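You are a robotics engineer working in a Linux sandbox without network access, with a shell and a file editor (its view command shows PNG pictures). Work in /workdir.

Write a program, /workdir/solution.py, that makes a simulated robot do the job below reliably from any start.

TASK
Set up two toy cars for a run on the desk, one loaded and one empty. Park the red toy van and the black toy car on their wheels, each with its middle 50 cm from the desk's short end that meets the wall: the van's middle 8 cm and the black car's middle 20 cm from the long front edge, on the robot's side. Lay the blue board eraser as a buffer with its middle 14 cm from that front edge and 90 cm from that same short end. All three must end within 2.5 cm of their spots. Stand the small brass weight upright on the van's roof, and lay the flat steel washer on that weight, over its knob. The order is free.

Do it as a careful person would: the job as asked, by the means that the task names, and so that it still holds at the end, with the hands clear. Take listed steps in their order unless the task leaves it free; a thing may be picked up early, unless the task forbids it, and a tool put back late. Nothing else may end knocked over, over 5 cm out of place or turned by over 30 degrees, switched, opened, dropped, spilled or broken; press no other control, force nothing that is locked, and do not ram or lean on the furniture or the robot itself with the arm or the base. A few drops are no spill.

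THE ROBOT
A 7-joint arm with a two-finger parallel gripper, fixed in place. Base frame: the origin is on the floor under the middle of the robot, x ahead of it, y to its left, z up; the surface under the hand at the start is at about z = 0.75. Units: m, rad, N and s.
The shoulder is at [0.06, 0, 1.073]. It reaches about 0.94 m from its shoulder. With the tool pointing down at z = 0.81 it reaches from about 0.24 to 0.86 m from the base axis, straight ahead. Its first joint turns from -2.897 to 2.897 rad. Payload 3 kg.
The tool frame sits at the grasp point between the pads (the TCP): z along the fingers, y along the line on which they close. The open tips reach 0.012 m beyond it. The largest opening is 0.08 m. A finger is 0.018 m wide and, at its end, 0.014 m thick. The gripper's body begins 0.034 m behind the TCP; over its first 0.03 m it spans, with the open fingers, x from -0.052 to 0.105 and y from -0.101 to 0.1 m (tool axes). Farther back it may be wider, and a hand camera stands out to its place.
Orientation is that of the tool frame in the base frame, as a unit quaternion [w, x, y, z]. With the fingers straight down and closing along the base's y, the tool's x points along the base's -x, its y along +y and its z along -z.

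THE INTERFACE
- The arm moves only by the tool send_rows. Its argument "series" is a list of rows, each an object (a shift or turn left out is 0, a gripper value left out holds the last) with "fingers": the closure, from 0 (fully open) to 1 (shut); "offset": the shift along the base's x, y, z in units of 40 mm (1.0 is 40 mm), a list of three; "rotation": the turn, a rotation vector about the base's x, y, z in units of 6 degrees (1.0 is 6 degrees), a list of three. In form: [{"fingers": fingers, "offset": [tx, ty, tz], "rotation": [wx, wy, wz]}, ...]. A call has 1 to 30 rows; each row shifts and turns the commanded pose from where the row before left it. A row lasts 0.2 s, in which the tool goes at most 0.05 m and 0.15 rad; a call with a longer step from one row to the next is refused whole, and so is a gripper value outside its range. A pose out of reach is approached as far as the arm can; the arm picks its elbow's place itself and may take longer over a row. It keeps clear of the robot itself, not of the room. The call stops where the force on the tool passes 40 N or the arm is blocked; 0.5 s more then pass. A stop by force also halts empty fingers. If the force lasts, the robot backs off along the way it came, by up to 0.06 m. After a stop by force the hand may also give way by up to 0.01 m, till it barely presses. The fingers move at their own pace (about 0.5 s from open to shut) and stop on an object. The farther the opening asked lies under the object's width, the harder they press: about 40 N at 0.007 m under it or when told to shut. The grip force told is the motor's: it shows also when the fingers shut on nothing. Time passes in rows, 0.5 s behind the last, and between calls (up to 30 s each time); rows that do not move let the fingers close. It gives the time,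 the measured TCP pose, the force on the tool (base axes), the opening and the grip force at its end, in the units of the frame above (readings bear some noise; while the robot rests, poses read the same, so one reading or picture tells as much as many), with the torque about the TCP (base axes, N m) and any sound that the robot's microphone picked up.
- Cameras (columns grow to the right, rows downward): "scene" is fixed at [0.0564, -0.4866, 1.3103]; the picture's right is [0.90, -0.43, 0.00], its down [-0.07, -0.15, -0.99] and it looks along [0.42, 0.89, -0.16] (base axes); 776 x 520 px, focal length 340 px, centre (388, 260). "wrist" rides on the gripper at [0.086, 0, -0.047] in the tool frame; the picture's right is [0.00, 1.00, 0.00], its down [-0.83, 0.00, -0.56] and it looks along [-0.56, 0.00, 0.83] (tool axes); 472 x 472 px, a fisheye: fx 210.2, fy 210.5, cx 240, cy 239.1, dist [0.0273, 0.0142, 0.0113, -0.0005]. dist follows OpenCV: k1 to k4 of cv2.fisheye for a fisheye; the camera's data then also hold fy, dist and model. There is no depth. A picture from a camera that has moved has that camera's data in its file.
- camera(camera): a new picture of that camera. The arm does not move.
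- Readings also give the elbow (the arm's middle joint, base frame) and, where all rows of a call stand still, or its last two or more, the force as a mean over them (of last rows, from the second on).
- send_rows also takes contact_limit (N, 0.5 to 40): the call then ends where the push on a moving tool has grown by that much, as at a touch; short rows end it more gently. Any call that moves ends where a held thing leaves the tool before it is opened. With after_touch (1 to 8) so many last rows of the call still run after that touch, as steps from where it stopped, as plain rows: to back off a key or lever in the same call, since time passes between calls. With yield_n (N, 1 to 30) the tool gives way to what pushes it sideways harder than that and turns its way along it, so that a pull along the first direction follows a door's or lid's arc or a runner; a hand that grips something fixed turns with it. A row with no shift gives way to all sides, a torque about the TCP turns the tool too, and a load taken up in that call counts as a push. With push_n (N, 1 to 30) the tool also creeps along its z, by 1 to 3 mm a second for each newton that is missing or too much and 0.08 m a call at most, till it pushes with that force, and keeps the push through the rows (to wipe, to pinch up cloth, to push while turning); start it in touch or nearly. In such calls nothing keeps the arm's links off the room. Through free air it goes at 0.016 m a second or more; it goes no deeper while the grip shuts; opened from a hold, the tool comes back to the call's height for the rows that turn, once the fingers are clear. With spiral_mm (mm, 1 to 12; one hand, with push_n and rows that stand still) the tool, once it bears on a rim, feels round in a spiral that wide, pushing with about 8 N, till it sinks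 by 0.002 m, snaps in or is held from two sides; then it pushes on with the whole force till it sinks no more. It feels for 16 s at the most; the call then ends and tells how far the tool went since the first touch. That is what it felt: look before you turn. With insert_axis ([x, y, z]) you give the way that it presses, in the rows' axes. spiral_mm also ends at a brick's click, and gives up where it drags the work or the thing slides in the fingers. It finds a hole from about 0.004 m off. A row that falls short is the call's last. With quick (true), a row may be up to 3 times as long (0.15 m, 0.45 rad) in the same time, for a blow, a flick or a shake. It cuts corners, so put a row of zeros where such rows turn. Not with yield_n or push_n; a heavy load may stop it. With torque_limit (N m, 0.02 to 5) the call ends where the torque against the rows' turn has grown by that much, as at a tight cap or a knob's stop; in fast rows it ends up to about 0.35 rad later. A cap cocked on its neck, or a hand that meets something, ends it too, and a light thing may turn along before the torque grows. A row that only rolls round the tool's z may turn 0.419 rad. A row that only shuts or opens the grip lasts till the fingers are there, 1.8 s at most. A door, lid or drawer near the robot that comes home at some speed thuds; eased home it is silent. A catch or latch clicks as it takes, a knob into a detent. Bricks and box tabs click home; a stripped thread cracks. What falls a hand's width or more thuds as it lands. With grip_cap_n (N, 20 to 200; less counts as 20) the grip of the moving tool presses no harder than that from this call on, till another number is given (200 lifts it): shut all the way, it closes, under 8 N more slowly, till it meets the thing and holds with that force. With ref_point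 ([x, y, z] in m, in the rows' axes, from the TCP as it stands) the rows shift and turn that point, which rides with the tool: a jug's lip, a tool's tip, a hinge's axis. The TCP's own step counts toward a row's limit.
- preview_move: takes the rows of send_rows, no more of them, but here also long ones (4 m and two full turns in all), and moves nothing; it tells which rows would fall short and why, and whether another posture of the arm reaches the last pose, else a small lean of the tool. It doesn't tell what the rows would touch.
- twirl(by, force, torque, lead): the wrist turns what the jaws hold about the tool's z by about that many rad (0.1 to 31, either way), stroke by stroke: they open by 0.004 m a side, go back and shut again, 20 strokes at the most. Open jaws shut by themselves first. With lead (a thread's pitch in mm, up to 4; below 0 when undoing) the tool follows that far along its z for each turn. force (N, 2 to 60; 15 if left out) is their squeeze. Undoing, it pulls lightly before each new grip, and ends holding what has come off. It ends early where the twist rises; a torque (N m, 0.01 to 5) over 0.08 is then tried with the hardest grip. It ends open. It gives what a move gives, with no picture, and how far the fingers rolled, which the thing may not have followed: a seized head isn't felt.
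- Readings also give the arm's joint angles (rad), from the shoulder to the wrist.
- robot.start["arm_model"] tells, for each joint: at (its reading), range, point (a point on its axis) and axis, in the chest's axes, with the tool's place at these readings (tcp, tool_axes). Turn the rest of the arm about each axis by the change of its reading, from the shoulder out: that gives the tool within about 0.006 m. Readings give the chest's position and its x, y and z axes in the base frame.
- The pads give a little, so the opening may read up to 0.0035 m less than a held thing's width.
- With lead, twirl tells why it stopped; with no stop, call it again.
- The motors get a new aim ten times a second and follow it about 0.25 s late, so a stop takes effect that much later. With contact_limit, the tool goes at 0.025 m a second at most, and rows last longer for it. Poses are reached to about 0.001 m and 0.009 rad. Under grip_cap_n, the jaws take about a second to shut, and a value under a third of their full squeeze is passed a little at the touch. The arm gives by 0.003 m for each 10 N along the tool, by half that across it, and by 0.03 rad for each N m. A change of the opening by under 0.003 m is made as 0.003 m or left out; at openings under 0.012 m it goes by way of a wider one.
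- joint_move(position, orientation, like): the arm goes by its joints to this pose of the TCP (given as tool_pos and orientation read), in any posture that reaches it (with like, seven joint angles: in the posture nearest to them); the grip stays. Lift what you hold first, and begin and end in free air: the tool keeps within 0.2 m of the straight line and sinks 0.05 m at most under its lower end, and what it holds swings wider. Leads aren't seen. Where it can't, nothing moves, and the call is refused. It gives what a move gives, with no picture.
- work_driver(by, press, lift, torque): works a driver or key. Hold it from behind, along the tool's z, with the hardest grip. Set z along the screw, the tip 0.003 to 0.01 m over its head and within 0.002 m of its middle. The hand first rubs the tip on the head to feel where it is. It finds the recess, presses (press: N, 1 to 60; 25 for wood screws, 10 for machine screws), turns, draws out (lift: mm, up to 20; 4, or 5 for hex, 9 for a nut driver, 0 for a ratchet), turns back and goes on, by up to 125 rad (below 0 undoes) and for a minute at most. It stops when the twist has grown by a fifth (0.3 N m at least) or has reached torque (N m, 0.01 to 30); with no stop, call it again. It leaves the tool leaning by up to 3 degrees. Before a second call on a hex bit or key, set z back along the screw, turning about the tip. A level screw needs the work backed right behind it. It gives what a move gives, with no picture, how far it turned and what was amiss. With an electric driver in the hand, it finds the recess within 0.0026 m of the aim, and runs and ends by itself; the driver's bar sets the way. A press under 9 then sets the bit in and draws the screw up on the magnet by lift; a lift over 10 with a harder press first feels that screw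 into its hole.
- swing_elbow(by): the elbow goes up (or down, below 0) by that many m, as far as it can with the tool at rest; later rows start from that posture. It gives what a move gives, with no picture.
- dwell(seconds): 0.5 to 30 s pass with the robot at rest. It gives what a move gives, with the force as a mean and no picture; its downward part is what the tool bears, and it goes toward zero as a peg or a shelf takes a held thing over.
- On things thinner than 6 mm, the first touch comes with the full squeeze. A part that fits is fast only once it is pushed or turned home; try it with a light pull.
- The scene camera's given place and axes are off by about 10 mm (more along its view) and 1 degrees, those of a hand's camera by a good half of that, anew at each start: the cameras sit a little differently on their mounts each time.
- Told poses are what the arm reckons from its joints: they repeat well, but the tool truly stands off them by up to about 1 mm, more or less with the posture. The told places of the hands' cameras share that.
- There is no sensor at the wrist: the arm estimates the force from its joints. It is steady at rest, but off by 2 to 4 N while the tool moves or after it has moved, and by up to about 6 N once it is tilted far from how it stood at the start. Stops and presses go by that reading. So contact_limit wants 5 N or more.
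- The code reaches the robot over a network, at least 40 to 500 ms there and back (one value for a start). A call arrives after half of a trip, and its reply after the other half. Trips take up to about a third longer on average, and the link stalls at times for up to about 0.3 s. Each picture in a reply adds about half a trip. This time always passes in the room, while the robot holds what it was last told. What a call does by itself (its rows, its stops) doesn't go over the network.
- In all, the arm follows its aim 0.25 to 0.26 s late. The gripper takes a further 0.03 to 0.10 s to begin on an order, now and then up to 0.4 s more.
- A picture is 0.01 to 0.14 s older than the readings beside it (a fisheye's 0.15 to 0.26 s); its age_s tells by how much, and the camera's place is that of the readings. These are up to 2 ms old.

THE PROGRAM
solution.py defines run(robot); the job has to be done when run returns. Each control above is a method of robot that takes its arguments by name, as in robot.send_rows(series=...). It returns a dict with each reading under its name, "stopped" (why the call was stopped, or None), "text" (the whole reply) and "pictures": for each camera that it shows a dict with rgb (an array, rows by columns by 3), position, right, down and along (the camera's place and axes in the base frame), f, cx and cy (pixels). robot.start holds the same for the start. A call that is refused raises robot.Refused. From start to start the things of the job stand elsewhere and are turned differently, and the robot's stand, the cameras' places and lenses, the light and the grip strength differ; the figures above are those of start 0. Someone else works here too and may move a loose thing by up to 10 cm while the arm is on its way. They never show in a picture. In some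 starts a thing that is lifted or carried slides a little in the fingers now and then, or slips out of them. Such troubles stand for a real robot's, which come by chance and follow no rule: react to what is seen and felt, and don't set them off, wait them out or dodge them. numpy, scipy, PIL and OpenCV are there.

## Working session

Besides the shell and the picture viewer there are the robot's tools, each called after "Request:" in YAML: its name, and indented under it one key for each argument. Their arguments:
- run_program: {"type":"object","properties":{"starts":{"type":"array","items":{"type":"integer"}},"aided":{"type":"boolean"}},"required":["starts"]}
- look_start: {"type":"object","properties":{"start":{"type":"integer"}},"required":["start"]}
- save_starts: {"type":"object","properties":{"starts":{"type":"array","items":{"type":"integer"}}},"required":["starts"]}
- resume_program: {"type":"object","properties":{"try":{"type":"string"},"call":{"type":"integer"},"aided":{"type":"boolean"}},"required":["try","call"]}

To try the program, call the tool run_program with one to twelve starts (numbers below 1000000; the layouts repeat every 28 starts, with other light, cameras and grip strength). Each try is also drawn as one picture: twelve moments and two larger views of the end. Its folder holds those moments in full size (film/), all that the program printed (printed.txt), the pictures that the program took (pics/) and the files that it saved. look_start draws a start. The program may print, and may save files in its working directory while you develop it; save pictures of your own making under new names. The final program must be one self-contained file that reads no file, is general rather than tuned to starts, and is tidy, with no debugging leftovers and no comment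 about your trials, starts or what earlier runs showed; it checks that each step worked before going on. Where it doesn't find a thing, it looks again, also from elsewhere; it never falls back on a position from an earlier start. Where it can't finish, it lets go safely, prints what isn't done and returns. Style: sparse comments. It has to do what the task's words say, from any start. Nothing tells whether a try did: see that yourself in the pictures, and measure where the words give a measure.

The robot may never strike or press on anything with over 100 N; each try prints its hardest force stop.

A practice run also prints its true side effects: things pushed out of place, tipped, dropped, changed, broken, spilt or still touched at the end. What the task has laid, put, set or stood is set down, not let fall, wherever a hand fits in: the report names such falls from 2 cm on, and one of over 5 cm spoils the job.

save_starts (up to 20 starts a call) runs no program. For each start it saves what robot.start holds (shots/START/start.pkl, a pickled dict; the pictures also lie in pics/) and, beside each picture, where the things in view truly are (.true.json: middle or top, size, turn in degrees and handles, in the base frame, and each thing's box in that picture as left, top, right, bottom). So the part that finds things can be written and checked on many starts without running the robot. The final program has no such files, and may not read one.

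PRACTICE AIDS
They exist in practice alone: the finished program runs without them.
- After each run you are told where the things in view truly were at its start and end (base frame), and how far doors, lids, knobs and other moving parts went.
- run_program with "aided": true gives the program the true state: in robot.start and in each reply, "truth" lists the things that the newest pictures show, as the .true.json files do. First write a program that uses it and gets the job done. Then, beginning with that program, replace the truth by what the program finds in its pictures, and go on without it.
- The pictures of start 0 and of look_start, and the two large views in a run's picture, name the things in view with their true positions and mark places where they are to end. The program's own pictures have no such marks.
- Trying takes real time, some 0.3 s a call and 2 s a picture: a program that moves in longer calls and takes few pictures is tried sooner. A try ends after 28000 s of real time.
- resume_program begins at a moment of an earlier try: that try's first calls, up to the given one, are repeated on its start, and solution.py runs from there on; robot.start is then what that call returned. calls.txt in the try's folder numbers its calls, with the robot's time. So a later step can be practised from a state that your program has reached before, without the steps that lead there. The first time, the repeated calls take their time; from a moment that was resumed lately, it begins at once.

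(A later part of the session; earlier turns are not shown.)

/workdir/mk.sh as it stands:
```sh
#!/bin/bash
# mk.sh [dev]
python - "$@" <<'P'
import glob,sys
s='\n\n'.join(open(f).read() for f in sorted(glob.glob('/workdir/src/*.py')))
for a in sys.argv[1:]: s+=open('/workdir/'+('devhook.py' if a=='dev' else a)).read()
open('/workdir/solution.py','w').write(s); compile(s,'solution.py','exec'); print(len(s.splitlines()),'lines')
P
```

```bash
cd /workdir && cat src/g_job.py
```

```text
GOAL = {VAN: (0.50, 0.08, 0), CAR: (0.50, 0.20, 0), ERASER: (0.90, 0.14, 90)}
ORDER = (VAN, ERASER, CAR, WEIGHT, WASHER)
BEARERS = {WEIGHT: {VAN}, WASHER: {VAN, WEIGHT}}
SURE = {VAN: 0.22, CAR: 0.36, ERASER: 0.3, WEIGHT: 0.28, WASHER: 0.25}
CLEAR_FIT = 0.33
TIP_HEIGHT = {VAN: 0.0035, CAR: 0.003, ERASER: 0.005, WEIGHT: 0.002, WASHER: 0.0}
# Carried this high, a slipping thing drops clear of the fingers instead of jamming under them.
CLEARANCE = {VAN: 0.022, CAR: 0.020, ERASER: 0.019, WEIGHT: 0.0, WASHER: 0.0}
ROOF = -0.011  # from the van's middle to its roof's
SHOULDER = 0.0093  # height of the weight's body, under the knob
ON_END = -45.0  # the tilt that stands an overturned car on its far end
TRIES = 10
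# Where the camera stands for the survey: u, v and yaw from the front edge's direction.
SURVEY = ((0.33, 0.20, 110), (0.47, 0.03, 90), (0.55, 0.30, 240), (0.70, 0.03, 90), (0.72, 0.20, 15), (0.92, 0.22, 90),
          (0.95, 0.03, 90), (1.12, 0.03, 70), (1.20, 0.15, 180), (1.00, 0.36, 225), (0.82, 0.38, 255))


def camera_over(xy, z, yaw, tilt=0.0):
    """The tool pose that puts the camera at this place."""
    return np.r_[np.r_[xy, z] - attitude(yaw, tilt) @ LENS, yaw, tilt]


def tip_depth(tilt):
    return TIP * np.cos(np.radians(tilt)) + 0.009 * abs(np.sin(np.radians(tilt)))


def usable_yaw(yaw, xy):
    return wrap(yaw, bearing(xy) + 45)


def righting_grips(car):
    """From its roof, a car is turned end over end by its higher end; from its side, it is rolled by both ends."""
    length, width, _ = SIZE[car.name]
    if car.lean > 145:
        return [((50 - tilt) / 10 - sign * 5 * car.axes[2, 0], bearing(sign * car.axes[:, 0]), tilt, 0.018, width)
                for sign in (1, -1) for tilt in (50.0, 40.0)]
    return [(4 + tilt / 5, bearing(-car.axes[:, 2]), tilt, 0.0, length) for tilt in (-20.0, -10.0)]


def grip_options(thing, square, on_rim):
    """Ways to set the hand on a thing, as cost, yaw, tilt, slide along the hand's heading and width gripped."""
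    length, width, height = SIZE[thing.name]
    if thing.name not in ROUND:
        width = height + 0.002 if 45 < thing.lean < 145 else width
        slides = np.array([0, -1, 1, -2, 2, -3, 3]) * (0.013 if thing.name == ERASER else 0.008)
        ways = [(tilt / 30 + 60 * abs(slide) + 2 * (abs(slide) > 0.2 * length), thing.yaw + turn, tilt, slide, width)
                for turn in (0, 180) for tilt in (0.0, 20.0, 30.0, 40.0, 50.0) for slide in slides]
        if thing.lean > 45:
            ways = righting_grips(thing) + [(5 + cost, yaw, tilt, *rest) for cost, yaw, tilt, *rest in ways if tilt < 35]
        elif thing.name in CARS:
            ways += [(5 + tilt / 30, thing.yaw + turn, tilt, 0.0, length) for turn in (90, 270) for tilt in (0.0, 30.0)]
    elif thing.name == WEIGHT and thing.lean > 45:
        away = bearing(-thing.axes[:, 2])
        ways = [(0, away, -15.0, -0.001, width), (1.5, away, -8.0, -0.002, width)]
        ways += [(5, away + turn, 0.0, slide, width) for turn in (0, 90, 180, 270) for slide in (0, -0.005, 0.005)]
    else:
        yaws = square + np.arange(-180, 180, 15)
        if thing.lean > 15:
            yaws = bearing(thing.axes[:, 2]) + np.array([0, 180, -20, 160, 20, 200])
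        stances = [(0.0, slide) for slide in (0, -0.003, 0.003, -0.006, 0.006)] + [(-8.0, 0.003), (-16.0, 0.003)]
        ways = [(on_rim * 3 * abs(np.sin(np.radians(yaw - square))) + 400 * abs(slide) - tilt / 16, yaw, tilt, slide, width)
                for yaw in yaws for tilt, slide in stances]
    return [(cost + abs(wrap(yaw - square)) / 150, yaw, *rest) for cost, yaw, *rest in ways]


class Job:
    def __init__(self, robot):
        self.arm = Arm(robot)
        self.things = {}
        self.done = set()
        self.handled = None
        self.shaken = set()
        self.slides = [0.0]
        self.misses = []
        self.desk = self.room = None

    # Looking

    def overlook(self, xy, yaw):
        """A picture from cruising height, as nearly over `xy` as the arm reaches."""
        pose = camera_over(xy, CRUISE - LENS[2], usable_yaw(yaw, xy))
        pose[3] = np.clip(pose[3], bearing(pose) - 112, bearing(pose) + 202)
        while strain(pose[:3], *pose[3:]) > 0:
            pose[:2] += 0.01 * heading(bearing(pose)) * np.sign(0.55 - np.linalg.norm(pose[:2]))
        self.arm.cruise(pose)
        return self.arm.look()

    def find_desk(self):
        views = [self.arm.look(self.arm.robot.start["pictures"]["wrist"])]
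        for turn in (0, 60, -60, 120):
            if turn:
                views.append(self.overlook(0.45 * heading(bearing(self.arm.place)), turn))
            yaw, distance, strength = find_front_edge(views)
            if strength > 0.7:
                break
        if strength < 0.4:
            raise Mishap("the desk's front edge was not found")
        views = []
        for along in (-0.15, -0.32, -0.45, -0.56):
            views.append(self.overlook(along * heading(yaw) + (distance + 0.08) * heading(yaw + 90), yaw + 180))
            end, strength = find_end(views, yaw, distance)
            if strength > 0.45 and along - end < 0.36:
                self.desk = Desk(end * heading(yaw) + distance * heading(yaw + 90), yaw)
                return views
        raise Mishap("the desk's end at the wall was not found")

    def survey(self):
        return [self.overlook(self.desk.point(u, v), self.desk.yaw + yaw) for u, v, yaw in SURVEY]

    def learn_desk(self):
        views = self.find_desk() + self.survey()
        points = grid(self.desk.point(0.7, 0.2), 0.65, 0.22, 0.001, self.desk.yaw)
        calibrate(views, points, 0.001, self.desk.coords(points)[..., 1] > 0.045)
        for view in views:
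            view.clear = view.find_clear()
        yaw, distance, _ = find_front_edge(views, find_front_edge(views))
        end = find_end(views, yaw, distance)[0]
        # The rounded edges turn dark a little inside the outline.
        self.desk = Desk((end - 0.009) * heading(yaw) + (distance - 0.0015) * heading(yaw + 90), yaw)
        self.room = Room(self.desk, views)
        for name in ORDER:
            if self.note(self.search(name, views)):
                self.room.erase(self.things[name])

    def others(self, *names):
        return [thing for name, thing in self.things.items() if name not in names]

    def riders(self, name):
        van = self.things.get(VAN) if name == VAN else None
        return [thing.name for thing in self.others(name) if thing.aloft and is_over(van, thing.xy)]

    def beside(self, name):
        return self.others(name, *self.riders(name))

    def note(self, thing):
        """Remember a thing's pose, if there is one; what rides on it has gone along."""
        if thing:
            old = self.things.get(thing.name)
            if old and np.abs(thing.points() - old.points()).max() > 0.005:
                for name in self.riders(thing.name):
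                    self.things[name] = Thing(name, thing.place + thing.axes @ ((self.things[name].place - old.place) @ old.axes))
                    self.done.discard(name)
            self.things[thing.name] = thing
        return thing

    def search(self, name, views, near=None, reach=0.17):
        """The thing as the pictures show it, roughly, or None."""
        centre, size = (self.desk.point(0.75, 0.26), (0.75, 0.3)) if near is None else (near, (reach + 0.05,) * 2)
        points = grid(centre, *size, 0.002, self.desk.yaw)
        allowed = (self.desk.coords(points) > 0.005).all(-1)
        if near is not None:
            allowed &= np.linalg.norm(points - near, axis=-1) < reach
        leads = [spot(name, views, points, allowed)]
        van = self.things.get(VAN)
        if name in ROUND and van and (near is None or is_over(van, near, reach)):
            roof = grid(van.xy, 0.06, 0.06, 0.001, self.desk.yaw)
            leads += [spot(name, views, roof, np.linalg.norm(roof - van.xy, axis=-1) < 0.035, TOP + SIZE[VAN][2] + up)
                      for up in {0, SHOULDER * (name == WASHER)}]
        lead = best_of(leads)
        if lead.score > SURE[name]:
            return lead
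        if name == VAN and name in self.shaken and near is not None and CAR in self.things:
            # A toppled van shows its dark underside.
            lead = spot(CAR, views, points, allowed & ~self.room.footprint(self.things[CAR], 0.012)[self.room.cells(points)])
            if lead.score > SURE[CAR]:
                return standing(VAN, lead.xy, lead.yaw)
        return None

    def find(self, name):
        """Look near the thing's last place from two sides, then all over the desk."""
        self.done.discard(name)
        last = self.things.get(name)
        if last and self.note(self.search(name, [self.overlook(last.xy, self.desk.yaw + turn) for turn in (200, 70)], last.xy)):
            return
        if not self.note(self.search(name, self.survey())):
            self.things.pop(name, None)
            raise Mishap(f"the {name} was not found")
        if not last:
            self.room.erase(self.things[name])

    def glance(self, name):
        """On the way to a thing, see that nothing along its route has been shifted."""
        u = (self.desk.coords(self.things[name].xy)[0] + GOAL.get(name, GOAL[VAN])[0]) / 2
        xy = self.desk.point(u, 0.14)
        view = self.overlook(xy, self.desk.yaw + 90)
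        for thing in self.others(name, WASHER):
            shown = np.linalg.norm(thing.xy - xy) < 0.33 and view.shows(thing) > 0.999
            if shown and not thing.aloft:
                seen = self.search(thing.name, [view], thing.xy, 0.05)
                if not seen or not seen.is_near(thing):
                    self.find(thing.name)

    def travel(self, pose):
        """Take the empty hand to a pose: up as far as needed, across and down."""
        arm = self.arm
        way = np.linspace(arm.pose, pose, 25)
        way[:, 2] = z = max(arm.place[2], pose[2])
        points = np.array([p[:3] + hand_points(arm.opening) @ attitude(*p[3:]).T for p in way])
        z += max(0, self.room.lift(self.room.heights(self.others(), 0.012), points).max() + 0.01)
        if z > 0.9 or np.linalg.norm(pose[:2] - arm.place[:2]) > 0.2 or overreaches(way[0], way[-1]) or arm.wound:
            arm.cruise(np.r_[pose[:2], CRUISE, pose[3:]])
        else:
            if z > arm.place[2] + 0.002:
                arm.rise(z - arm.place[2], 0.02)
            arm.move(np.r_[pose[:2], z, pose[3:]], step=0.02)
        if abs(arm.place[2] - pose[2]) > 0.002:
            arm.move(pose, step=0.02)

    def is_free(self, pose, heights):
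        points = pose[:3] + hand_points(0.08) @ attitude(*pose[3:]).T
        return strain(pose[:3], *pose[3:]) == 0 and self.room.lift(heights, points) < 0

    def look_down(self, thing, yaw, tilt=0.0, aside=0.0, height=None):
        """A close picture from over the thing, with the hand turned as nearly to `yaw` as there is room for."""
        heights = self.room.heights(self.others(), 0.012)
        z = thing.place[2] + (height or (0.1 if thing.name in ROUND else 0.14))
        options = [(abs(turn) + abs(lean - tilt) + 2000 * up + 2000 * back, yaw + turn, lean, up, back)
                   for turn in range(-180, 180, 15) for lean in {0.0, tilt, 30.0, 45.0}
                   for up in (0, 0.03, 0.06, 0.12) for back in (0, 0.03, 0.06)]
        for _, angle, lean, up, back in sorted(options):
            pose = camera_over(thing.xy - (back + aside) * heading(angle), z + up, usable_yaw(angle, thing.xy), lean)
            if self.is_free(pose, heights):
                self.travel(pose)
                return self.arm.look()
        raise Mishap(f"there is no way to look at the {thing.name}")

    def sight(self, guess, view):
        van, views = self.things.get(VAN), [view]
        if guess.name in ROUND and is_over(van, guess.xy, 0.014):
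            van = fit(van, views, (0, 1, 3))
            van = self.things[VAN] = van if van.score > CLEAR_FIT * view.shows(van) else self.check(VAN)
            if guess.name == WASHER:
                views += [self.look_down(guess, van.yaw + turn, aside=0.07) for turn in (10, 180)]
        thing = measure(guess, views, van)
        if thing.name in self.shaken:
            flanks = [self.look_down(thing, thing.yaw + turn, aside=0.115, height=0.075) for turn in (90, 270)]
            lying = posture(thing, views + flanks)
            if lying.lean > 45:
                return fit(lying, views, (0, 1, 3))
            if thing.score > CLEAR_FIT:
                self.shaken.discard(thing.name)
        if thing.name == WASHER and thing.aloft and thing.lean < 14 and shows_brass(views, thing, 0.004):
            self.things[WEIGHT] = standing(WEIGHT, thing.xy, 0, TOP + SIZE[VAN][2])
        return thing

    def examine(self, name):
        """The thing's pose from a close look; it is searched for where it has gone."""
        for _ in range(5):
            if name not in self.things:
                self.find(name)
            guess = self.things[name]
            grasps = self.grasps(guess)
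            view = self.look_down(guess, *(grasps[0][0][3:] if grasps else [self.desk.yaw + 90]))
            lead = self.search(name, [view], guess.xy, 0.06) or guess
            if not lead.is_near(guess):
                self.note(lead)
                continue
            thing = self.sight(lead, view)
            if thing.score > CLEAR_FIT:
                return self.note(thing)
            self.find(name)
        raise Mishap(f"the {name} could not be made out")

    # Handling

    def grasps(self, thing, ignore=None):
        """Ways to take the thing, the best first, each as (pose, opening, width gripped)."""
        name = thing.name
        if name == WASHER:
            tips = max(TOP, thing.place[2] - 0.003)
        elif name in CARS and thing.lean > 45:
            tips = TOP + 0.002
        else:
            tips = TIP_HEIGHT[name] + (thing.points()[:, 2].min() if thing.aloft else TOP)
        under = {WEIGHT: VAN, WASHER: WEIGHT}.get(name) if thing.aloft else None
        others = self.others(name, ignore, under)
        maps = [(price, self.room.heights(others, margin)) for price, margin in ((0, 0.012), (0.7, 0.008), (2, 0.004), (6, 0.0))]
        found = []
        for cost, yaw, tilt, slide, width in grip_options(thing, self.desk.yaw + 90, self.is_on_rim(thing)):
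            yaw = usable_yaw(yaw, thing.xy)
            place = np.r_[thing.xy + (slide + 0.009 * np.sin(np.radians(tilt))) * heading(yaw), tips + tip_depth(tilt)]
            cost += 500 * strain(place, yaw, tilt)
            missed = sum(np.linalg.norm(place - old[:3]) < 0.03 and abs(yaw - old[3]) + abs(tilt - old[4]) < 8
                         for old in self.misses)
            for tight, gap in ((0, 0.008), (0.6, 0.004)):
                opening = min(0.08, width + 2 * gap)
                points = place + hand_points(opening) @ attitude(yaw, tilt).T
                price = next((price for price, heights in maps if self.room.lift(heights, points) < 0.002), None)
                if price is not None and cost < 12:
                    found.append((cost + tight + price + missed, np.r_[place, yaw, tilt], opening, width))
        return [option[1:] for option in sorted(found, key=lambda option: option[0])]

    def is_on_rim(self, thing):
        return self.desk.coords(thing.xy)[1] < RIM + 0.006

    def is_still(self, thing, view):
        seen = fit(thing, [view], (0, 1))
        return seen.score > 0.15 and seen.distance(thing) < (0.012 if thing.name == WEIGHT or thing.lean > 45 else 0.007)

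    def best_grasp(self, thing):
        grasps = self.grasps(thing)
        if not grasps:
            raise Mishap(f"there is no room to take the {thing.name}")
        return grasps[0]

    def pick(self, thing):
        arm, name = self.arm, thing.name
        pose, opening, width = self.best_grasp(thing)
        height = thing.points()[:, 2].max() - (pose[2] - tip_depth(pose[4]))
        self.travel(pose + [0, 0, height + 0.016, 0, 0])
        if name != WASHER and not thing.aloft and not self.is_still(thing, arm.look()):
            raise Mishap(f"the {name} has moved")
        self.handled = name
        self.done.discard(name)
        self.misses.append(pose)
        arm.grip(opening)
        arm.settle(pose + [0, 0, height + 0.006, 0, 0])
        # A washer on the desk is so flat that the tips have to feel for the top.
        feel = pose[2] - tip_depth(pose[4]) < TOP + 0.001
        touched = arm.lower(pose - [0, 0, 0.004, 0, 0], 0.0005) if feel else arm.lower(pose, 0.004, 7)
        if touched and arm.place[2] > pose[2] + 0.002:
            raise Mishap("the fingers landed on something")
        if feel:
            arm.rise(0.0004)
        arm.grip(0)
        if not 0.65 * width < arm.opening < width + 0.002:
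            raise Mishap(f"the fingers did not get the {name}")
        self.misses.pop()
        arm.load = arm.opening
        return Hold(thing, arm.pose, arm.opening)

    def route(self, hold, start, end):
        return self.room.route(self.beside(hold.name), hold.body(), start, end, hold.name in CARS)

    def carry(self, hold, end):
        arm = self.arm
        poses = self.route(hold, arm.pose, end)
        poses[:, 2] = np.maximum(poses[:, 2], hold.pose(end[:2], TOP + CLEARANCE[hold.name], arm.yaw, arm.tilt)[2])
        try:
            arm.move(poses[0], step=0.006)
            arm.move(*poses[1:], step=0.01)
        finally:
            self.note(hold.below(arm.pose))

    def set_down(self, hold, pose):
        """Lower what is held till it is felt to rest, and let go; a washer pressed on its rim would flip."""
        arm = self.arm
        floor = TOP + (0.001 if hold.name == WASHER else -0.003)
        arm.settle(np.r_[pose[:2], arm.place[2], pose[3:]], 0.001)
        arm.lower(np.r_[pose[:2], hold.pose(pose[:2], floor, *pose[3:])[2:]])
        if pose[4] == ON_END:
            self.tip_over(hold)
        self.release(hold, SIZE[hold.name][2] + 0.015)

    def tip_over(self, hold):
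        """Let a car that stands on its far end pivot between the pads, down onto its wheels."""
        arm = self.arm
        top, radius = arm.pose, arm.place[2] - TOP
        arc = [top + np.r_[-radius * sin * heading(top[3]), radius * (cos - 1), 0, -top[4] * (1 - cos) / 0.7]
               for cos, sin in map(heading, range(6, 73, 6))]
        arm.move(*arc, step=0.003)
        arm.lower(np.r_[arm.place[:2], TOP + TIP + 0.001, arm.pose[3:]])

    def release(self, hold, rise):
        """Ease the grip, then open clear of the thing's full width: a soft one springs back."""
        arm = self.arm
        arm.grip(arm.opening + 0.006)
        arm.grip(hold.width + 0.012)
        arm.rise(rise, 0.008)
        arm.grip(0.08)

    def let_go(self):
        """Set down whatever the fingers still hold, and take the hand up out of the way."""
        arm = self.arm
        arm.load = None
        if arm.shut and arm.opening > 0.003:
            arm.lower(np.r_[arm.place[:2], TOP + tip_depth(arm.tilt), arm.pose[3:]], 0.0015)
            arm.grip(1.4 * arm.opening + 0.01)
        arm.follow([np.r_[arm.place[:2], max(arm.place[2], TOP + 0.075), arm.pose[3:]]], 0.01)
        arm.grip(0.08)

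    # The steps of the job

    def at_goal(self, name):
        u, v, yaw = GOAL[name]
        return standing(name, self.desk.point(u, v), self.desk.yaw + yaw)

    def is_placed(self, thing, within=0.012):
        if thing.name in GOAL:
            return thing.lean < 14 and thing.distance(self.at_goal(thing.name)) < within
        van, weight = self.things.get(VAN), self.things.get(WEIGHT)
        if not van or not weight or thing.lean > 14:
            return False
        off = np.abs((thing.xy - van.xy) @ van.axes[:2, :2] - [ROOF, 0])
        if thing.name == WEIGHT:
            return all(off < [0.008, 0.0035])
        level = TOP + SIZE[VAN][2] + SHOULDER + 0.002
        return all(off < [0.012, 0.007]) and thing.distance(weight) < 0.004 and abs(thing.place[2] - level) < 0.003

    def check(self, name, within=0.012):
        """Look closely at a thing and note whether it is where it belongs."""
        self.done.discard(name)
        thing = self.examine(name)
        if self.is_placed(thing, within):
            self.done |= {name, WEIGHT} if name == WASHER else {name}
        return thing

    def destination(self, hold, start):
        """The tool pose that rests what was taken at `start` where it belongs."""
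        name, tilt = hold.name, start[4]
        if name in GOAL:
            goal = self.at_goal(name)
            turns = wrap(goal.yaw - hold.below(start).yaw) + 180 * np.arange(-2, 3)
            backward = (name == VAN) * 100 * np.array([0, 1, 0, 1, 0])
            costs = np.abs(turns) + backward + [1e5 * strain(goal.place, start[3] + turn, tilt) for turn in turns]
            return hold.pose(goal.xy, TOP, start[3] + turns[costs.argmin()], tilt)
        van, roof = self.things[VAN], TOP + SIZE[VAN][2]
        yaw = wrap(van.yaw + 90, self.desk.yaw + 90, 180)
        if name == WEIGHT:
            return hold.pose(van.xy + ROOF * heading(van.yaw), roof, yaw, tilt)
        # The roof falls toward the rear, and the knob leans with it.
        return hold.pose(self.things[WEIGHT].xy - 0.0004 * heading(van.yaw), roof + SIZE[WEIGHT][2] + 0.003, yaw, tilt)

    def crowding(self, thing):
        """Another thing that leaves the fingers no room to take this one."""
        if self.grasps(thing):
            return None
        return next((other for other in self.beside(thing.name) if self.grasps(thing, other.name)), None)

    def in_the_way(self, thing):
        """Another thing on this one's goal or in the lane to it, and that lane as a row of things."""
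        room, name = self.room, thing.name
        start, _, width = self.best_grasp(thing)
        hold = Hold(thing, start, width)
        poses = self.route(hold, start, self.destination(hold, start))
        lane = [hold.below(pose) for pose in poses[::2]]
        for other in self.beside(name):
            if other.name not in self.done:
                on_goal = name in GOAL and (room.footprint(self.at_goal(name), 0.024) & room.footprint(other)).any()
                if on_goal or other.name != WASHER and self.is_flown_over(other, hold, start, poses):
                    return other, lane
        return None, lane

    def is_flown_over(self, other, hold, start, poses):
        area = self.room.footprint(other)
        high = [pose for pose in poses if pose[2] > start[2] + CARRY + 0.004]
        return any(area[self.room.cells(pose[:3] + hold.points @ attitude(*pose[3:]).T)].any() for pose in high)

    def spare_pose(self, hold, lane):
        """The tool pose for the nearest bare place off the lane; a toppled thing is turned toward upright in it."""
        room, arm, name = self.room, self.arm, hold.name
        tilt, yaws = arm.tilt, [self.desk.yaw + 90]
        if name in CARS and hold.lean > 145 and tilt > 35:
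            tilt, yaws = ON_END, self.desk.yaw + np.array([0, 180])
        elif name != WASHER and hold.lean > 45 and tilt < -3:
            tilt, yaws = 52.0, yaws if name in CARS else self.desk.yaw + np.array([0, 90, 135, 180])
        elif name in GOAL:
            # A car on its side can be rolled best with its roof toward the robot.
            axis, aim, step = (2, -90, 360) if 45 < hold.lean < 145 else (0, 0, 90 if name == ERASER else 180)
            yaws = arm.yaw + wrap(self.desk.yaw + aim - bearing(arm.axes @ hold.axes[:, axis])) + np.arange(-360, 361, step)
        taken = self.beside(name) + [self.at_goal(key) for key in GOAL] + list(lane)
        tight, roomy = (room.heights(taken, margin) for margin in (0.016, 0.032))
        places = grid(self.desk.point(0.75, 0.15), 0.47, 0.11, 0.01, self.desk.yaw).reshape(-1, 2)
        options = []
        for yaw in yaws:
            pose = hold.pose(np.zeros(2), TOP, yaw, tilt)
            tcp = pose[:3] + lifted(places, 0.0)
            points = tcp[:, None] + hold.body(0.008) @ attitude(yaw, tilt).T
            inside = self.desk.coords(points[:, :len(hold.points)])[..., 1].min(1)
            price = np.linalg.norm(places - arm.place[:2], axis=1) + abs(yaw - arm.yaw) / 2000
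            price += 0.06 * (room.lift(roomy, points) > 0) + 3 * np.maximum(0.07 - inside, 0) * (name != ERASER)
            price += 5 * np.maximum(0.6 - np.linalg.norm(places, axis=1), 0) * (abs(tilt - arm.tilt) > 5)
            far = strain(tcp, yaw, tilt, 0.025) + strain(tcp, yaw, arm.tilt) > 0
            price[(room.lift(tight, points) > 0) | (inside < RIM + 0.006) | far] = np.inf
            options.append((price.min(), np.r_[tcp[price.argmin()], yaw, tilt]))
        price, pose = min(options, key=lambda option: option[0])
        if price == np.inf:
            raise Mishap(f"there is no free place for the {name}")
        return pose

    def put_aside(self, hold, lane=()):
        pose = self.spare_pose(hold, lane)
        self.carry(hold, pose)
        if abs(pose[4] - self.arm.tilt) > 5:
            above = pose + [0, 0, CARRY, 0, 0]
            self.arm.move(np.r_[above[:4], self.arm.tilt], above, step=0.01)
        self.set_down(hold, pose)

    def thread(self, pose):
        """Lower the washer round the knob; where it lands on the knob instead, try a little to each side."""
        arm = self.arm
        for shift in [np.zeros(2)] + [0.0012 * heading(pose[3] + turn) for turn in (0, 180, 90, 270)]:
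            aim = pose + np.r_[shift, 0, 0, 0]
            arm.lower(aim, 0.002)
            arm.settle(aim, 0.0004)
            arm.lower(aim - [0, 0, 0.009, 0, 0], 0.0007)
            if arm.place[2] < aim[2] - 0.007:
                return True
            arm.rise(aim[2] - arm.place[2], 0.002)
        return False

    def crown_weight(self, hold, pose):
        """Lower the washer over the knob, unless it has slid in the fingers or the weight has gone."""
        arm = self.arm
        self.done.discard(WEIGHT)
        self.carry(hold, pose)
        view = arm.look()
        # A slide that reads the same after a fresh grip is the camera's error.
        self.slides.append(hold.slide(view))
        slid = np.abs(np.subtract(self.slides[:-1], self.slides[-1])).min() > 0.0014
        if slid or not shows_brass([view], self.things[WEIGHT], -0.001) or not self.thread(pose):
            return self.put_aside(hold)
        self.things[WASHER] = standing(WASHER, self.things[WEIGHT].xy, 0, TOP + SIZE[VAN][2] + SHOULDER)
        self.release(hold, 0.018)

    def advance(self, name):
        """One try at bringing a thing to where it belongs."""
        if name in self.things and not self.things[name].aloft:
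            self.glance(name)
        thing = self.check(name)
        if name in self.done:
            return
        if blocker := self.crowding(thing):
            return self.put_aside(self.pick(self.examine(blocker.name)))
        if thing.lean > 14 or name == WASHER and (thing.place[2] > TOP + 0.003 or self.is_on_rim(thing)):
            return self.put_aside(self.pick(thing))
        if not BEARERS.get(name, set()) <= self.done:
            return
        blocker, lane = self.in_the_way(thing)
        if blocker:
            return self.put_aside(self.pick(self.examine(blocker.name)), lane)
        hold = self.pick(thing)
        pose = self.destination(hold, self.arm.pose)
        if name == WASHER:
            return self.crown_weight(hold, pose)
        self.carry(hold, pose)
        self.set_down(hold, pose)

    def next_step(self, tries):
        """A washer up on the van hides the weight, so it goes first; else each thing waits for what bears it."""
        if WASHER in self.riders(VAN) and WASHER not in self.done and tries[WASHER] < TRIES:
            return WASHER
        return next((name for name in ORDER if name not in self.done and tries[name] < TRIES
                     and BEARERS.get(name, set()) <= self.done), None)

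    def attempt(self, step, name, *args):
        try:
            step(name, *args)
        except (Mishap, self.arm.robot.Refused) as trouble:
            print(f"{name}: {trouble}")
            self.shaken |= {self.handled} & set(CARS)
            self.let_go()

    def work(self):
        tries = dict.fromkeys(ORDER, 0)
        while self.next_step(tries):
            while name := self.next_step(tries):
                tries[name] += 1
                self.attempt(self.advance, name)
                if self.handled:
                    self.attempt(self.check, self.handled)
                    self.handled = None
            for name in (ERASER, CAR, VAN, WASHER):
                if name in self.done:
                    self.done.discard(WEIGHT if name == WASHER else name)
                    self.attempt(self.check, name, 0.018)


def run(robot):
    job = Job(robot)
    try:
        job.learn_desk()
        job.work()
    except Exception as trouble:
        print(f"Stopped: {trouble}")
    job.let_go()
    job.arm.follow([np.r_[job.arm.place[:2], CRUISE, job.arm.pose[3:]]], 0.025)
    left = [name for name in ORDER if name not in job.done]
    print("Not done: " + ", ".join(left) if left else "Done.")
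```

```bash
cd /workdir && ./mk.sh exp_5.py dev && cat devhook.py && cat show.sh
```

```text
1517 lines


import sys as _sys, pickle as _pickle, traceback as _tb, time as _time
_real_run = run
_NAMES = {'red van':'red toy van','black car':'black toy car','eraser':'board eraser','brass weight':'twenty gram weight','washer':'washer'}
class _Spy:
    def __init__(s, robot):
        s._r = robot; s.start = robot.start; s.Refused = robot.Refused; s.log = []; s.T = {}; s.last = robot.start; s.n = 0; s.job = None; s.maxf = 0
        for t in robot.start.get('truth', []): s.T[t['name']] = t
    def __getattr__(s, k):
        f = getattr(s._r, k)
        def g(**kw):
            r = f(**kw); s.n += 1
            for t in r.get('truth', []): s.T[t['name']] = t
            if k == 'camera':
                st = [x.name for x in _tb.extract_stack() if x.name in _TR]
                a = s.job.arm
                s.log.append(dict(tag='/'.join(st[-3:]), pic=r['pictures']['wrist'], truth=r.get('truth', []), all=dict(s.T), pos=s.last['tool_pos'], quat=s.last['orientation'], w=s.last['gripper_width'], yaw=a.yaw, tilt=a.tilt, call=s.n, t=s.last['time_s']))
            elif 'tool_pos' in r:
                q0 = s.last['joint angles']; q1 = r['joint angles']; s.last = r
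                if (abs(q0[2]) > 1.4 or abs(q0[4]) > 1.8) != (abs(q1[2]) > 1.4 or abs(q1[4]) > 1.8): print('      WOUND#%d' % s.n, k, r['tool_pos'], r['joint angles'], [x.name for x in _tb.extract_stack() if x.name in _TR][-2:])
                if r['stopped'] and 'as much as was asked' not in r['stopped']: print('      stop#%d' % s.n, r['stopped'][:90], r['tool_pos'], r['wrist_force'], r['gripper_width'])
                elif r['stopped']: print('      touch#%d' % s.n, [x.name for x in _tb.extract_stack() if x.name in _TR][-1:], 'z%.1f' % ((r['tool_pos'][2] - TOP) * 1000), r['wrist_force'])
                if 'out of reach' in r['text'] and k == 'send_rows': print('      REACH#%d' % s.n, r['tool_pos'], r['joint angles'])
                for key in r:
                    if 'sound' in key or 'hear' in key: print('      SOUND#%d' % s.n, r[key])
            return r
        return g
_TR = 'learn_desk survey find examine sight pick carry set_down release put_aside park load_van crown_weight thread let_go right recheck glance'.split()
def _fmt(x):
    if isinstance(x, Thing):
        s = '%s(%.4f %.4f %.4f y%.0f l%.0f s%.2f)' % (x.name, *x.place, x.yaw, x.lean, x.score)
        T = _spy.T.get(_NAMES[x.name])
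        if T: s += '[err %s y%.0f tl%d]' % (np.round((x.place - T['centre']) * 1000, 1), wrap(x.yaw - T['yaw']) * (x.name not in ROUND), T['tilt'])
        return s
    if isinstance(x, np.ndarray): return np.array2string(x, precision=4, suppress_small=True) if x.size < 7 else ''
    if isinstance(x, (list, tuple)): return '' if len(x) and isinstance(x[0], View) else '(' + ' '.join(map(_fmt, x[:3])) + ')'
    if isinstance(x, View): return ''
    if isinstance(x, Hold): return x.name
    return '%.4g' % x if isinstance(x, float) else str(x)
def _trace(k):
    f = getattr(Job, k)
    def g(self, *a, **kw):
        _spy.job = self; n = _spy.n
        try: r = f(self, *a, **kw)
        except Exception as e:
            print('  #%d-%d %s %s RAISED %r' % (n, _spy.n, k, _fmt(a[0]) if a else '', e)); raise
        r2 = r
        if isinstance(r, Hold): r2 = r.middle
        if k == 'is_still' and r or k == 'search' and r and len(a) > 2 and np.linalg.norm(r.xy - a[2]) < 0.015: return r
        print('  #%d-%d t%.0f p%d %s %s -> %s | %s w%.4f' % (n, _spy.n, _spy.last['time_s'], len(_spy.log), k, (a[0].name if isinstance(a[0], (Thing, Hold)) else _fmt(a[0])) if a else '', _fmt(r2), _fmt(self.arm.pose) if k in ('pick', 'carry', 'release') else '', self.arm.opening), '%.0fN' % self.arm.reading['finger_force'] if k in ('pick', 'carry') else '')
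        return r
    setattr(Job, k, g)
for _k in 'learn_desk search find sight pick carry release put_aside is_still'.split():
    if hasattr(Job, _k): _trace(_k)
_seat = Hold.slide
def _s2(self, view):
    r = _seat(self, view); T = _spy.T.get('washer'); print('      slide %.1f mid' % (r * 1000), np.round(self.middle * 1000, 1), T and np.round((T['centre'] - view.tcp) @ view.tool * 1000, 1)); return r
Hold.slide = _s2
_lg = Job.let_go
def _l2(self):
    if _sys.exc_info()[0] not in (None, Mishap): print(_tb.format_exc())
    _lg(self)
Job.let_go = _l2
_wk = Job.work
def _w2(self):
    try: _wk(self)
    except Exception: print('  ' + _tb.format_exc().replace('\n', '\n  ')); raise
Job.work = _w2
_route = Room.route
def _r2(self, *a):
    W = _route(self, *a); uv = self.desk.coords(W[:, :2]); w = W - [0, 0, a[2][2], 0, 0]
    if 'in_the_way' in [x.name for x in _tb.extract_stack()]: return W
    print('      route', ' '.join('(%.2f %.2f h%.0f y%.0f)' % (*uv[i], w[i, 2] * 1000, w[i, 3]) for i in np.linspace(0, len(w) - 1, 7).astype(int)), 'maxlift %.0f n%d' % (w[:, 2].max() * 1000, (w[:, 2] > CARRY + 0.004).sum())); return W
Room.route = _r2
def run(robot):
    global _spy
    _spy = _Spy(robot); o = _sys.stdout; _sys.stdout = open('out.txt', 'w'); t = _time.process_time()
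    try: _real_run(_spy)
    except Exception: print(_tb.format_exc())
    finally:
        j = _spy.job
        _sys.stdout.close(); _sys.stdout = o
        if j is not None and j.desk is not None:
            _pickle.dump(dict(log=_spy.log, mount=j.arm.mount, shift=np.median(j.arm.shifts[:12], 0), desk=(j.desk.corner, j.desk.yaw), fixed=j.room and j.room.fixed), open('dev.pkl', 'wb'))
        L = open('out.txt').read().splitlines()
        print(' / '.join(l for l in L if not l.startswith(' '))[-300:], 't%.0f calls %d pics %d cpu %.0f' % (_spy.last['time_s'], _spy.n, len(_spy.log), _time.process_time() - t))
#!/bin/bash
grep -v "route\|release\|touch#\|carry.*None\|search.*err \[ *-\?[0-3]\.\|search eraser\|put_aside\|slide -\?0\.\|sight.*err \[ *-\?[01]\.[0-9]* *-\?[01]\.[0-9]* *-\?[012]\.[0-9 ]*\] y-\?[0-2] tl[0-9]\]\|pick.*N$" "$@" | sed 's/ |  w0.0[78][0-9]* *$//' | cut -c1-175
```

Request:
run_program:
  starts: [34242,36299]
  aided: true

```text
start 34242: the program ran to its end; ended at 905 s after 408 calls; force stops 0; side effects: none; picture: runs/041_start34242/film.png
truly, at the start (base frame, m): red toy van middle [0.552, 0.177, 0.764], turned 45.0 degrees; oak desk middle [0.681, 0.349, 0.375], turned 45.0 degrees; black toy car middle [0.721, 0.318, 0.762], turned -17.0 degrees; board eraser middle [0.442, 0.272, 0.764], turned 45.0 degrees; twenty gram weight middle [0.345, 0.42, 0.758], turned -140.0 degrees; washer middle [0.58, 0.057, 0.751], turned -160.0 degrees; soft measuring tape middle [0.741, -0.097, 0.757], its own corners [[0.715, -0.118, 0.751], [0.943, -0.302, 0.75], [0.956, -0.292, 0.75], [0.714, -0.118, 0.767]], 57% lying open
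truly, at the end (base frame, m): red toy van middle [0.178, 0.431, 0.764], turned -45.0 degrees; oak desk middle [0.681, 0.349, 0.375], turned 45.0 degrees; black toy car middle [0.261, 0.516, 0.762], turned 135.0 degrees; board eraser middle [0.502, 0.191, 0.764], turned 45.0 degrees; twenty gram weight middle [0.17, 0.441, 0.782], turned -140.0 degrees; washer middle [0.169, 0.442, 0.785], turned -159.0 degrees; microphone mute key middle [0.469, 0.476, 0.925], slid to -0.0 (shut 0.0, open 0.002); microphone head middle [0.469, 0.476, 0.87], turned to -0.0 degrees (shut 0.0, open 35.0); kit leaflet middle [0.372, 0.598, 0.751], its own corners [[0.382, 0.508, 0.75], [0.46, 0.578, 0.751], [0.361, 0.688, 0.75], [0.283, 0.618, 0.75]], 100% lying open; desk microphone middle [0.469, 0.476, 0.8], turned 45.0 degrees; microphone cord middle [0.546, 0.61, 0.781]; pen middle [0.418, 0.746, 0.765], turned 48.0 degrees; white bottle cap middle [0.583, 0.513, 0.76], turned 45.0 degrees; mobile phone middle [0.409, 0.762, 0.755], turned 45.0 degrees; blue toy car middle [0.578, 0.384, 0.762], turned -56.0 degrees; paper scrap middle [0.592, 0.592, 0.751], its own corners [[0.573, 0.561, 0.751], [0.627, 0.586, 0.751], [0.611, 0.623, 0.751], [0.556, 0.597, 0.75]], 100% lying open
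truly, parts that move: microphone mute key slides from 0 (shut) to 2 (open) mm: -0 at the start, -0 to -0 on the way, -0 at the end; microphone head turns from 0 (shut) to 35 (open) degrees: -0 at the start, -0 to -0 on the way, -0 at the end; phone home key slides from 0 (shut) to 2 (open) mm: -0 at the start, -0 to -0 on the way, -0 at the end; top left desk drawer slides from 0 (shut) to 400 (open) mm: 0 at the start, 0 to 0 on the way, 0 at the end; monitor screen turns from 0 (shut) to 15 (open) degrees: -0 at the start, -0 to -0 on the way, -0 at the end; top right desk drawer slides from 0 (shut) to 400 (open) mm: 0 at the start, 0 to 0 on the way, 0 at the end; red van rear left wheel turns from 0 (shut) to 360 (open) degrees: 0 at the start, -78.9 to 0 on the way, -75 at the end; monitor power key slides from 0 (shut) to 2 (open) mm: -0 at the start, -0 to -0 on the way, -0 at the end
left set() t905 calls 408 pics 72 cpu 70

start 36299: the program ran to its end; ended at 708 s after 328 calls; force stops 0; side effects: none; picture: runs/041_start36299/film.png
truly, at the start (base frame, m): red toy van middle [0.599, 0.153, 0.764], turned 45.0 degrees; oak desk middle [0.787, 0.384, 0.375], turned 45.0 degrees; black toy car middle [0.827, 0.353, 0.762], turned -17.0 degrees; board eraser middle [0.403, 0.379, 0.764], turned 45.0 degrees; twenty gram weight middle [0.414, 0.266, 0.758], turned -94.0 degrees; washer middle [0.637, 0.061, 0.751], turned -157.0 degrees; microphone mute key middle [0.575, 0.511, 0.925], slid to -0.0 (shut 0.0, open 0.002); microphone head middle [0.575, 0.511, 0.87], turned to -0.0 degrees (shut 0.0, open 35.0); desk microphone middle [0.575, 0.511, 0.8], turned 45.0 degrees; blue toy car middle [0.685, 0.42, 0.762],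 turned -56.0 degrees; portable drive middle [0.742, 0.335, 0.761], turned 124.0 degrees
truly, at the end (base frame, m): red toy van middle [0.285, 0.466, 0.764], turned -45.0 degrees; oak desk middle [0.787, 0.384, 0.375], turned 45.0 degrees; black toy car middle [0.37, 0.551, 0.762], turned -45.0 degrees; board eraser middle [0.609, 0.224, 0.764], turned 45.0 degrees; twenty gram weight middle [0.275, 0.474, 0.782], turned -93.0 degrees; washer middle [0.274, 0.474, 0.785], turned -155.0 degrees; microphone mute key middle [0.575, 0.511, 0.925], slid to -0.0 (shut 0.0, open 0.002); microphone head middle [0.575, 0.511, 0.87], turned to -0.0 degrees (shut 0.0, open 35.0); kit leaflet middle [0.478, 0.633, 0.751], its own corners [[0.489, 0.543, 0.75], [0.567, 0.614, 0.751], [0.468, 0.724, 0.75], [0.39, 0.653, 0.75]], 100% lying open; desk microphone middle [0.575, 0.511, 0.8], turned 45.0 degrees; red van front left wheel middle [0.308, 0.457, 0.756], turned to 6.3 degrees (shut 0.0, open 360.0); microphone cord middle [0.653, 0.645, 0.781]; pen middle [0.524, 0.781, 0.765], turned 48.0 degrees; white bottle cap middle [0.69, 0.548, 0.76], turned 45.0 degrees; blue toy car middle [0.685, 0.42, 0.762], turned -56.0 degrees; mobile phone middle [0.515, 0.798, 0.755], turned 45.0 degrees
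truly, parts that move: microphone mute key slides from 0 (shut) to 2 (open) mm: -0 at the start, -0 to -0 on the way, -0 at the end; microphone head turns from 0 (shut) to 35 (open) degrees: -0 at the start, -0 to -0 on the way, -0 at the end; top left desk drawer slides from 0 (shut) to 400 (open) mm: 0 at the start, 0 to 0 on the way, 0 at the end; phone home key slides from 0 (shut) to 2 (open) mm: -0 at the start, -0 to -0 on the way, -0 at the end; monitor screen turns from 0 (shut) to 15 (open) degrees: -0 at the start, -0 to -0 on the way, -0 at the end; top right desk drawer slides from 0 (shut) to 400 (open) mm: 0 at the start, 0 to 0 on the way, 0 at the end; red van front left wheel turns from 0 (shut) to 360 (open) degrees: 0 at the start, 0 to 7.9 on the way, 6.3 at the end; red van rear left wheel turns from 0 (shut) to 360 (open) degrees: 0 at the start, -6.8 to 8.7 on the way, -6.8 at the end
left set() t708 calls 328 pics 60 cpu 68
```

```bash
cd /workdir && for r in runs/041_*; do echo == $r; ./show.sh $r/out.txt; done
```

```text
== runs/041_start34242
  #0-44 t69 p13 learn_desk  -> None
  ## MESS red(1.061 0.172 z12 t112) era(0.800 0.155 z14 t0) bla(0.964 0.385 z12 t0) bra(0.627 0.190 z8 t0) was(1.050 0.101 z1 t0) t151
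  #75-82 t172 p19 sight red van -> red van(0.6378 0.0965 0.7629 y136 l114 s0.58)[err [-0.2 -2.5  0.9] y-0 tl112]
  ## MESS red(1.059 0.172 z10 t177) era(0.800 0.155 z14 t0) bla(0.964 0.385 z12 t0) bra(0.627 0.190 z8 t0) was(1.050 0.101 z1 t0) t208
  ## MESS red(1.059 0.172 z10 t177) era(0.800 0.155 z14 t0) bla(0.351 0.219 z7 t167) bra(0.627 0.190 z8 t0) was(1.050 0.101 z1 t0) t324
  #159-167 t356 p30 sight red van -> red van(0.6387 0.0984 0.7615 y315 l180 s0.52)[err [ 1.7 -1.6  1.5] y180 tl177]
  #260-267 t576 p47 sight black car -> black car(0.1718 0.6369 0.7614 y-33 l168 s0.69)[err [0.8 0.9 4.4] y0 tl167]
  #288-295 t642 p51 sight black car -> black car(0.1686 0.6179 0.7600 y-35 l0 s0.61)[err [ 0.6 -0.1 -2. ] y-180 tl0]
  #303-303 t661 p53 sight black car -> black car(0.1693 0.6180 0.7600 y-35 l0 s0.64)[err [ 1.3  0.  -2. ] y-180 tl0]
  #321-321 t701 p55 sight black car -> black car(0.2620 0.5158 0.7600 y-45 l0 s0.62)[err [ 1.  -0.2 -2. ] y180 tl0]
  #390-390 t861 p67 sight black car -> black car(0.2620 0.5158 0.7600 y-45 l0 s0.65)[err [ 1.  -0.2 -2. ] y180 tl0]
  ## END red(0.501 0.080 z14 t0) era(0.900 0.140 z14 t0) bla(0.499 0.198 z12 t0) bra(0.488 0.081 z32 t5) was(0.487 0.081 z35 t7) t902
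left set()
== runs/041_start36299
  #0-42 t61 p13 learn_desk  -> None
  ## MESS red(0.371 0.101 z12 t112) era(0.645 0.102 z14 t0) bla(0.962 0.384 z12 t0) bra(0.732 0.030 z8 t0) was(1.035 0.043 z1 t0) t159
  ## mess failed there is no free place for the black car
  ## MESS red(0.371 0.101 z12 t112) era(0.645 0.102 z14 t0) bla(1.052 0.260 z12 t0) bra(0.732 0.030 z8 t0) was(1.035 0.043 z1 t0) t244
  #121-128 t271 p25 sight red van -> red van(0.2097 0.5712 0.7629 y496 l114 s0.54)[err [-0.3 -1.8  0.9] y1 tl112]
  ## END red(0.500 0.079 z14 t0) era(0.900 0.138 z14 t0) bla(0.499 0.199 z12 t0) bra(0.487 0.078 z32 t6) was(0.486 0.077 z35 t7) t705
left set()
```

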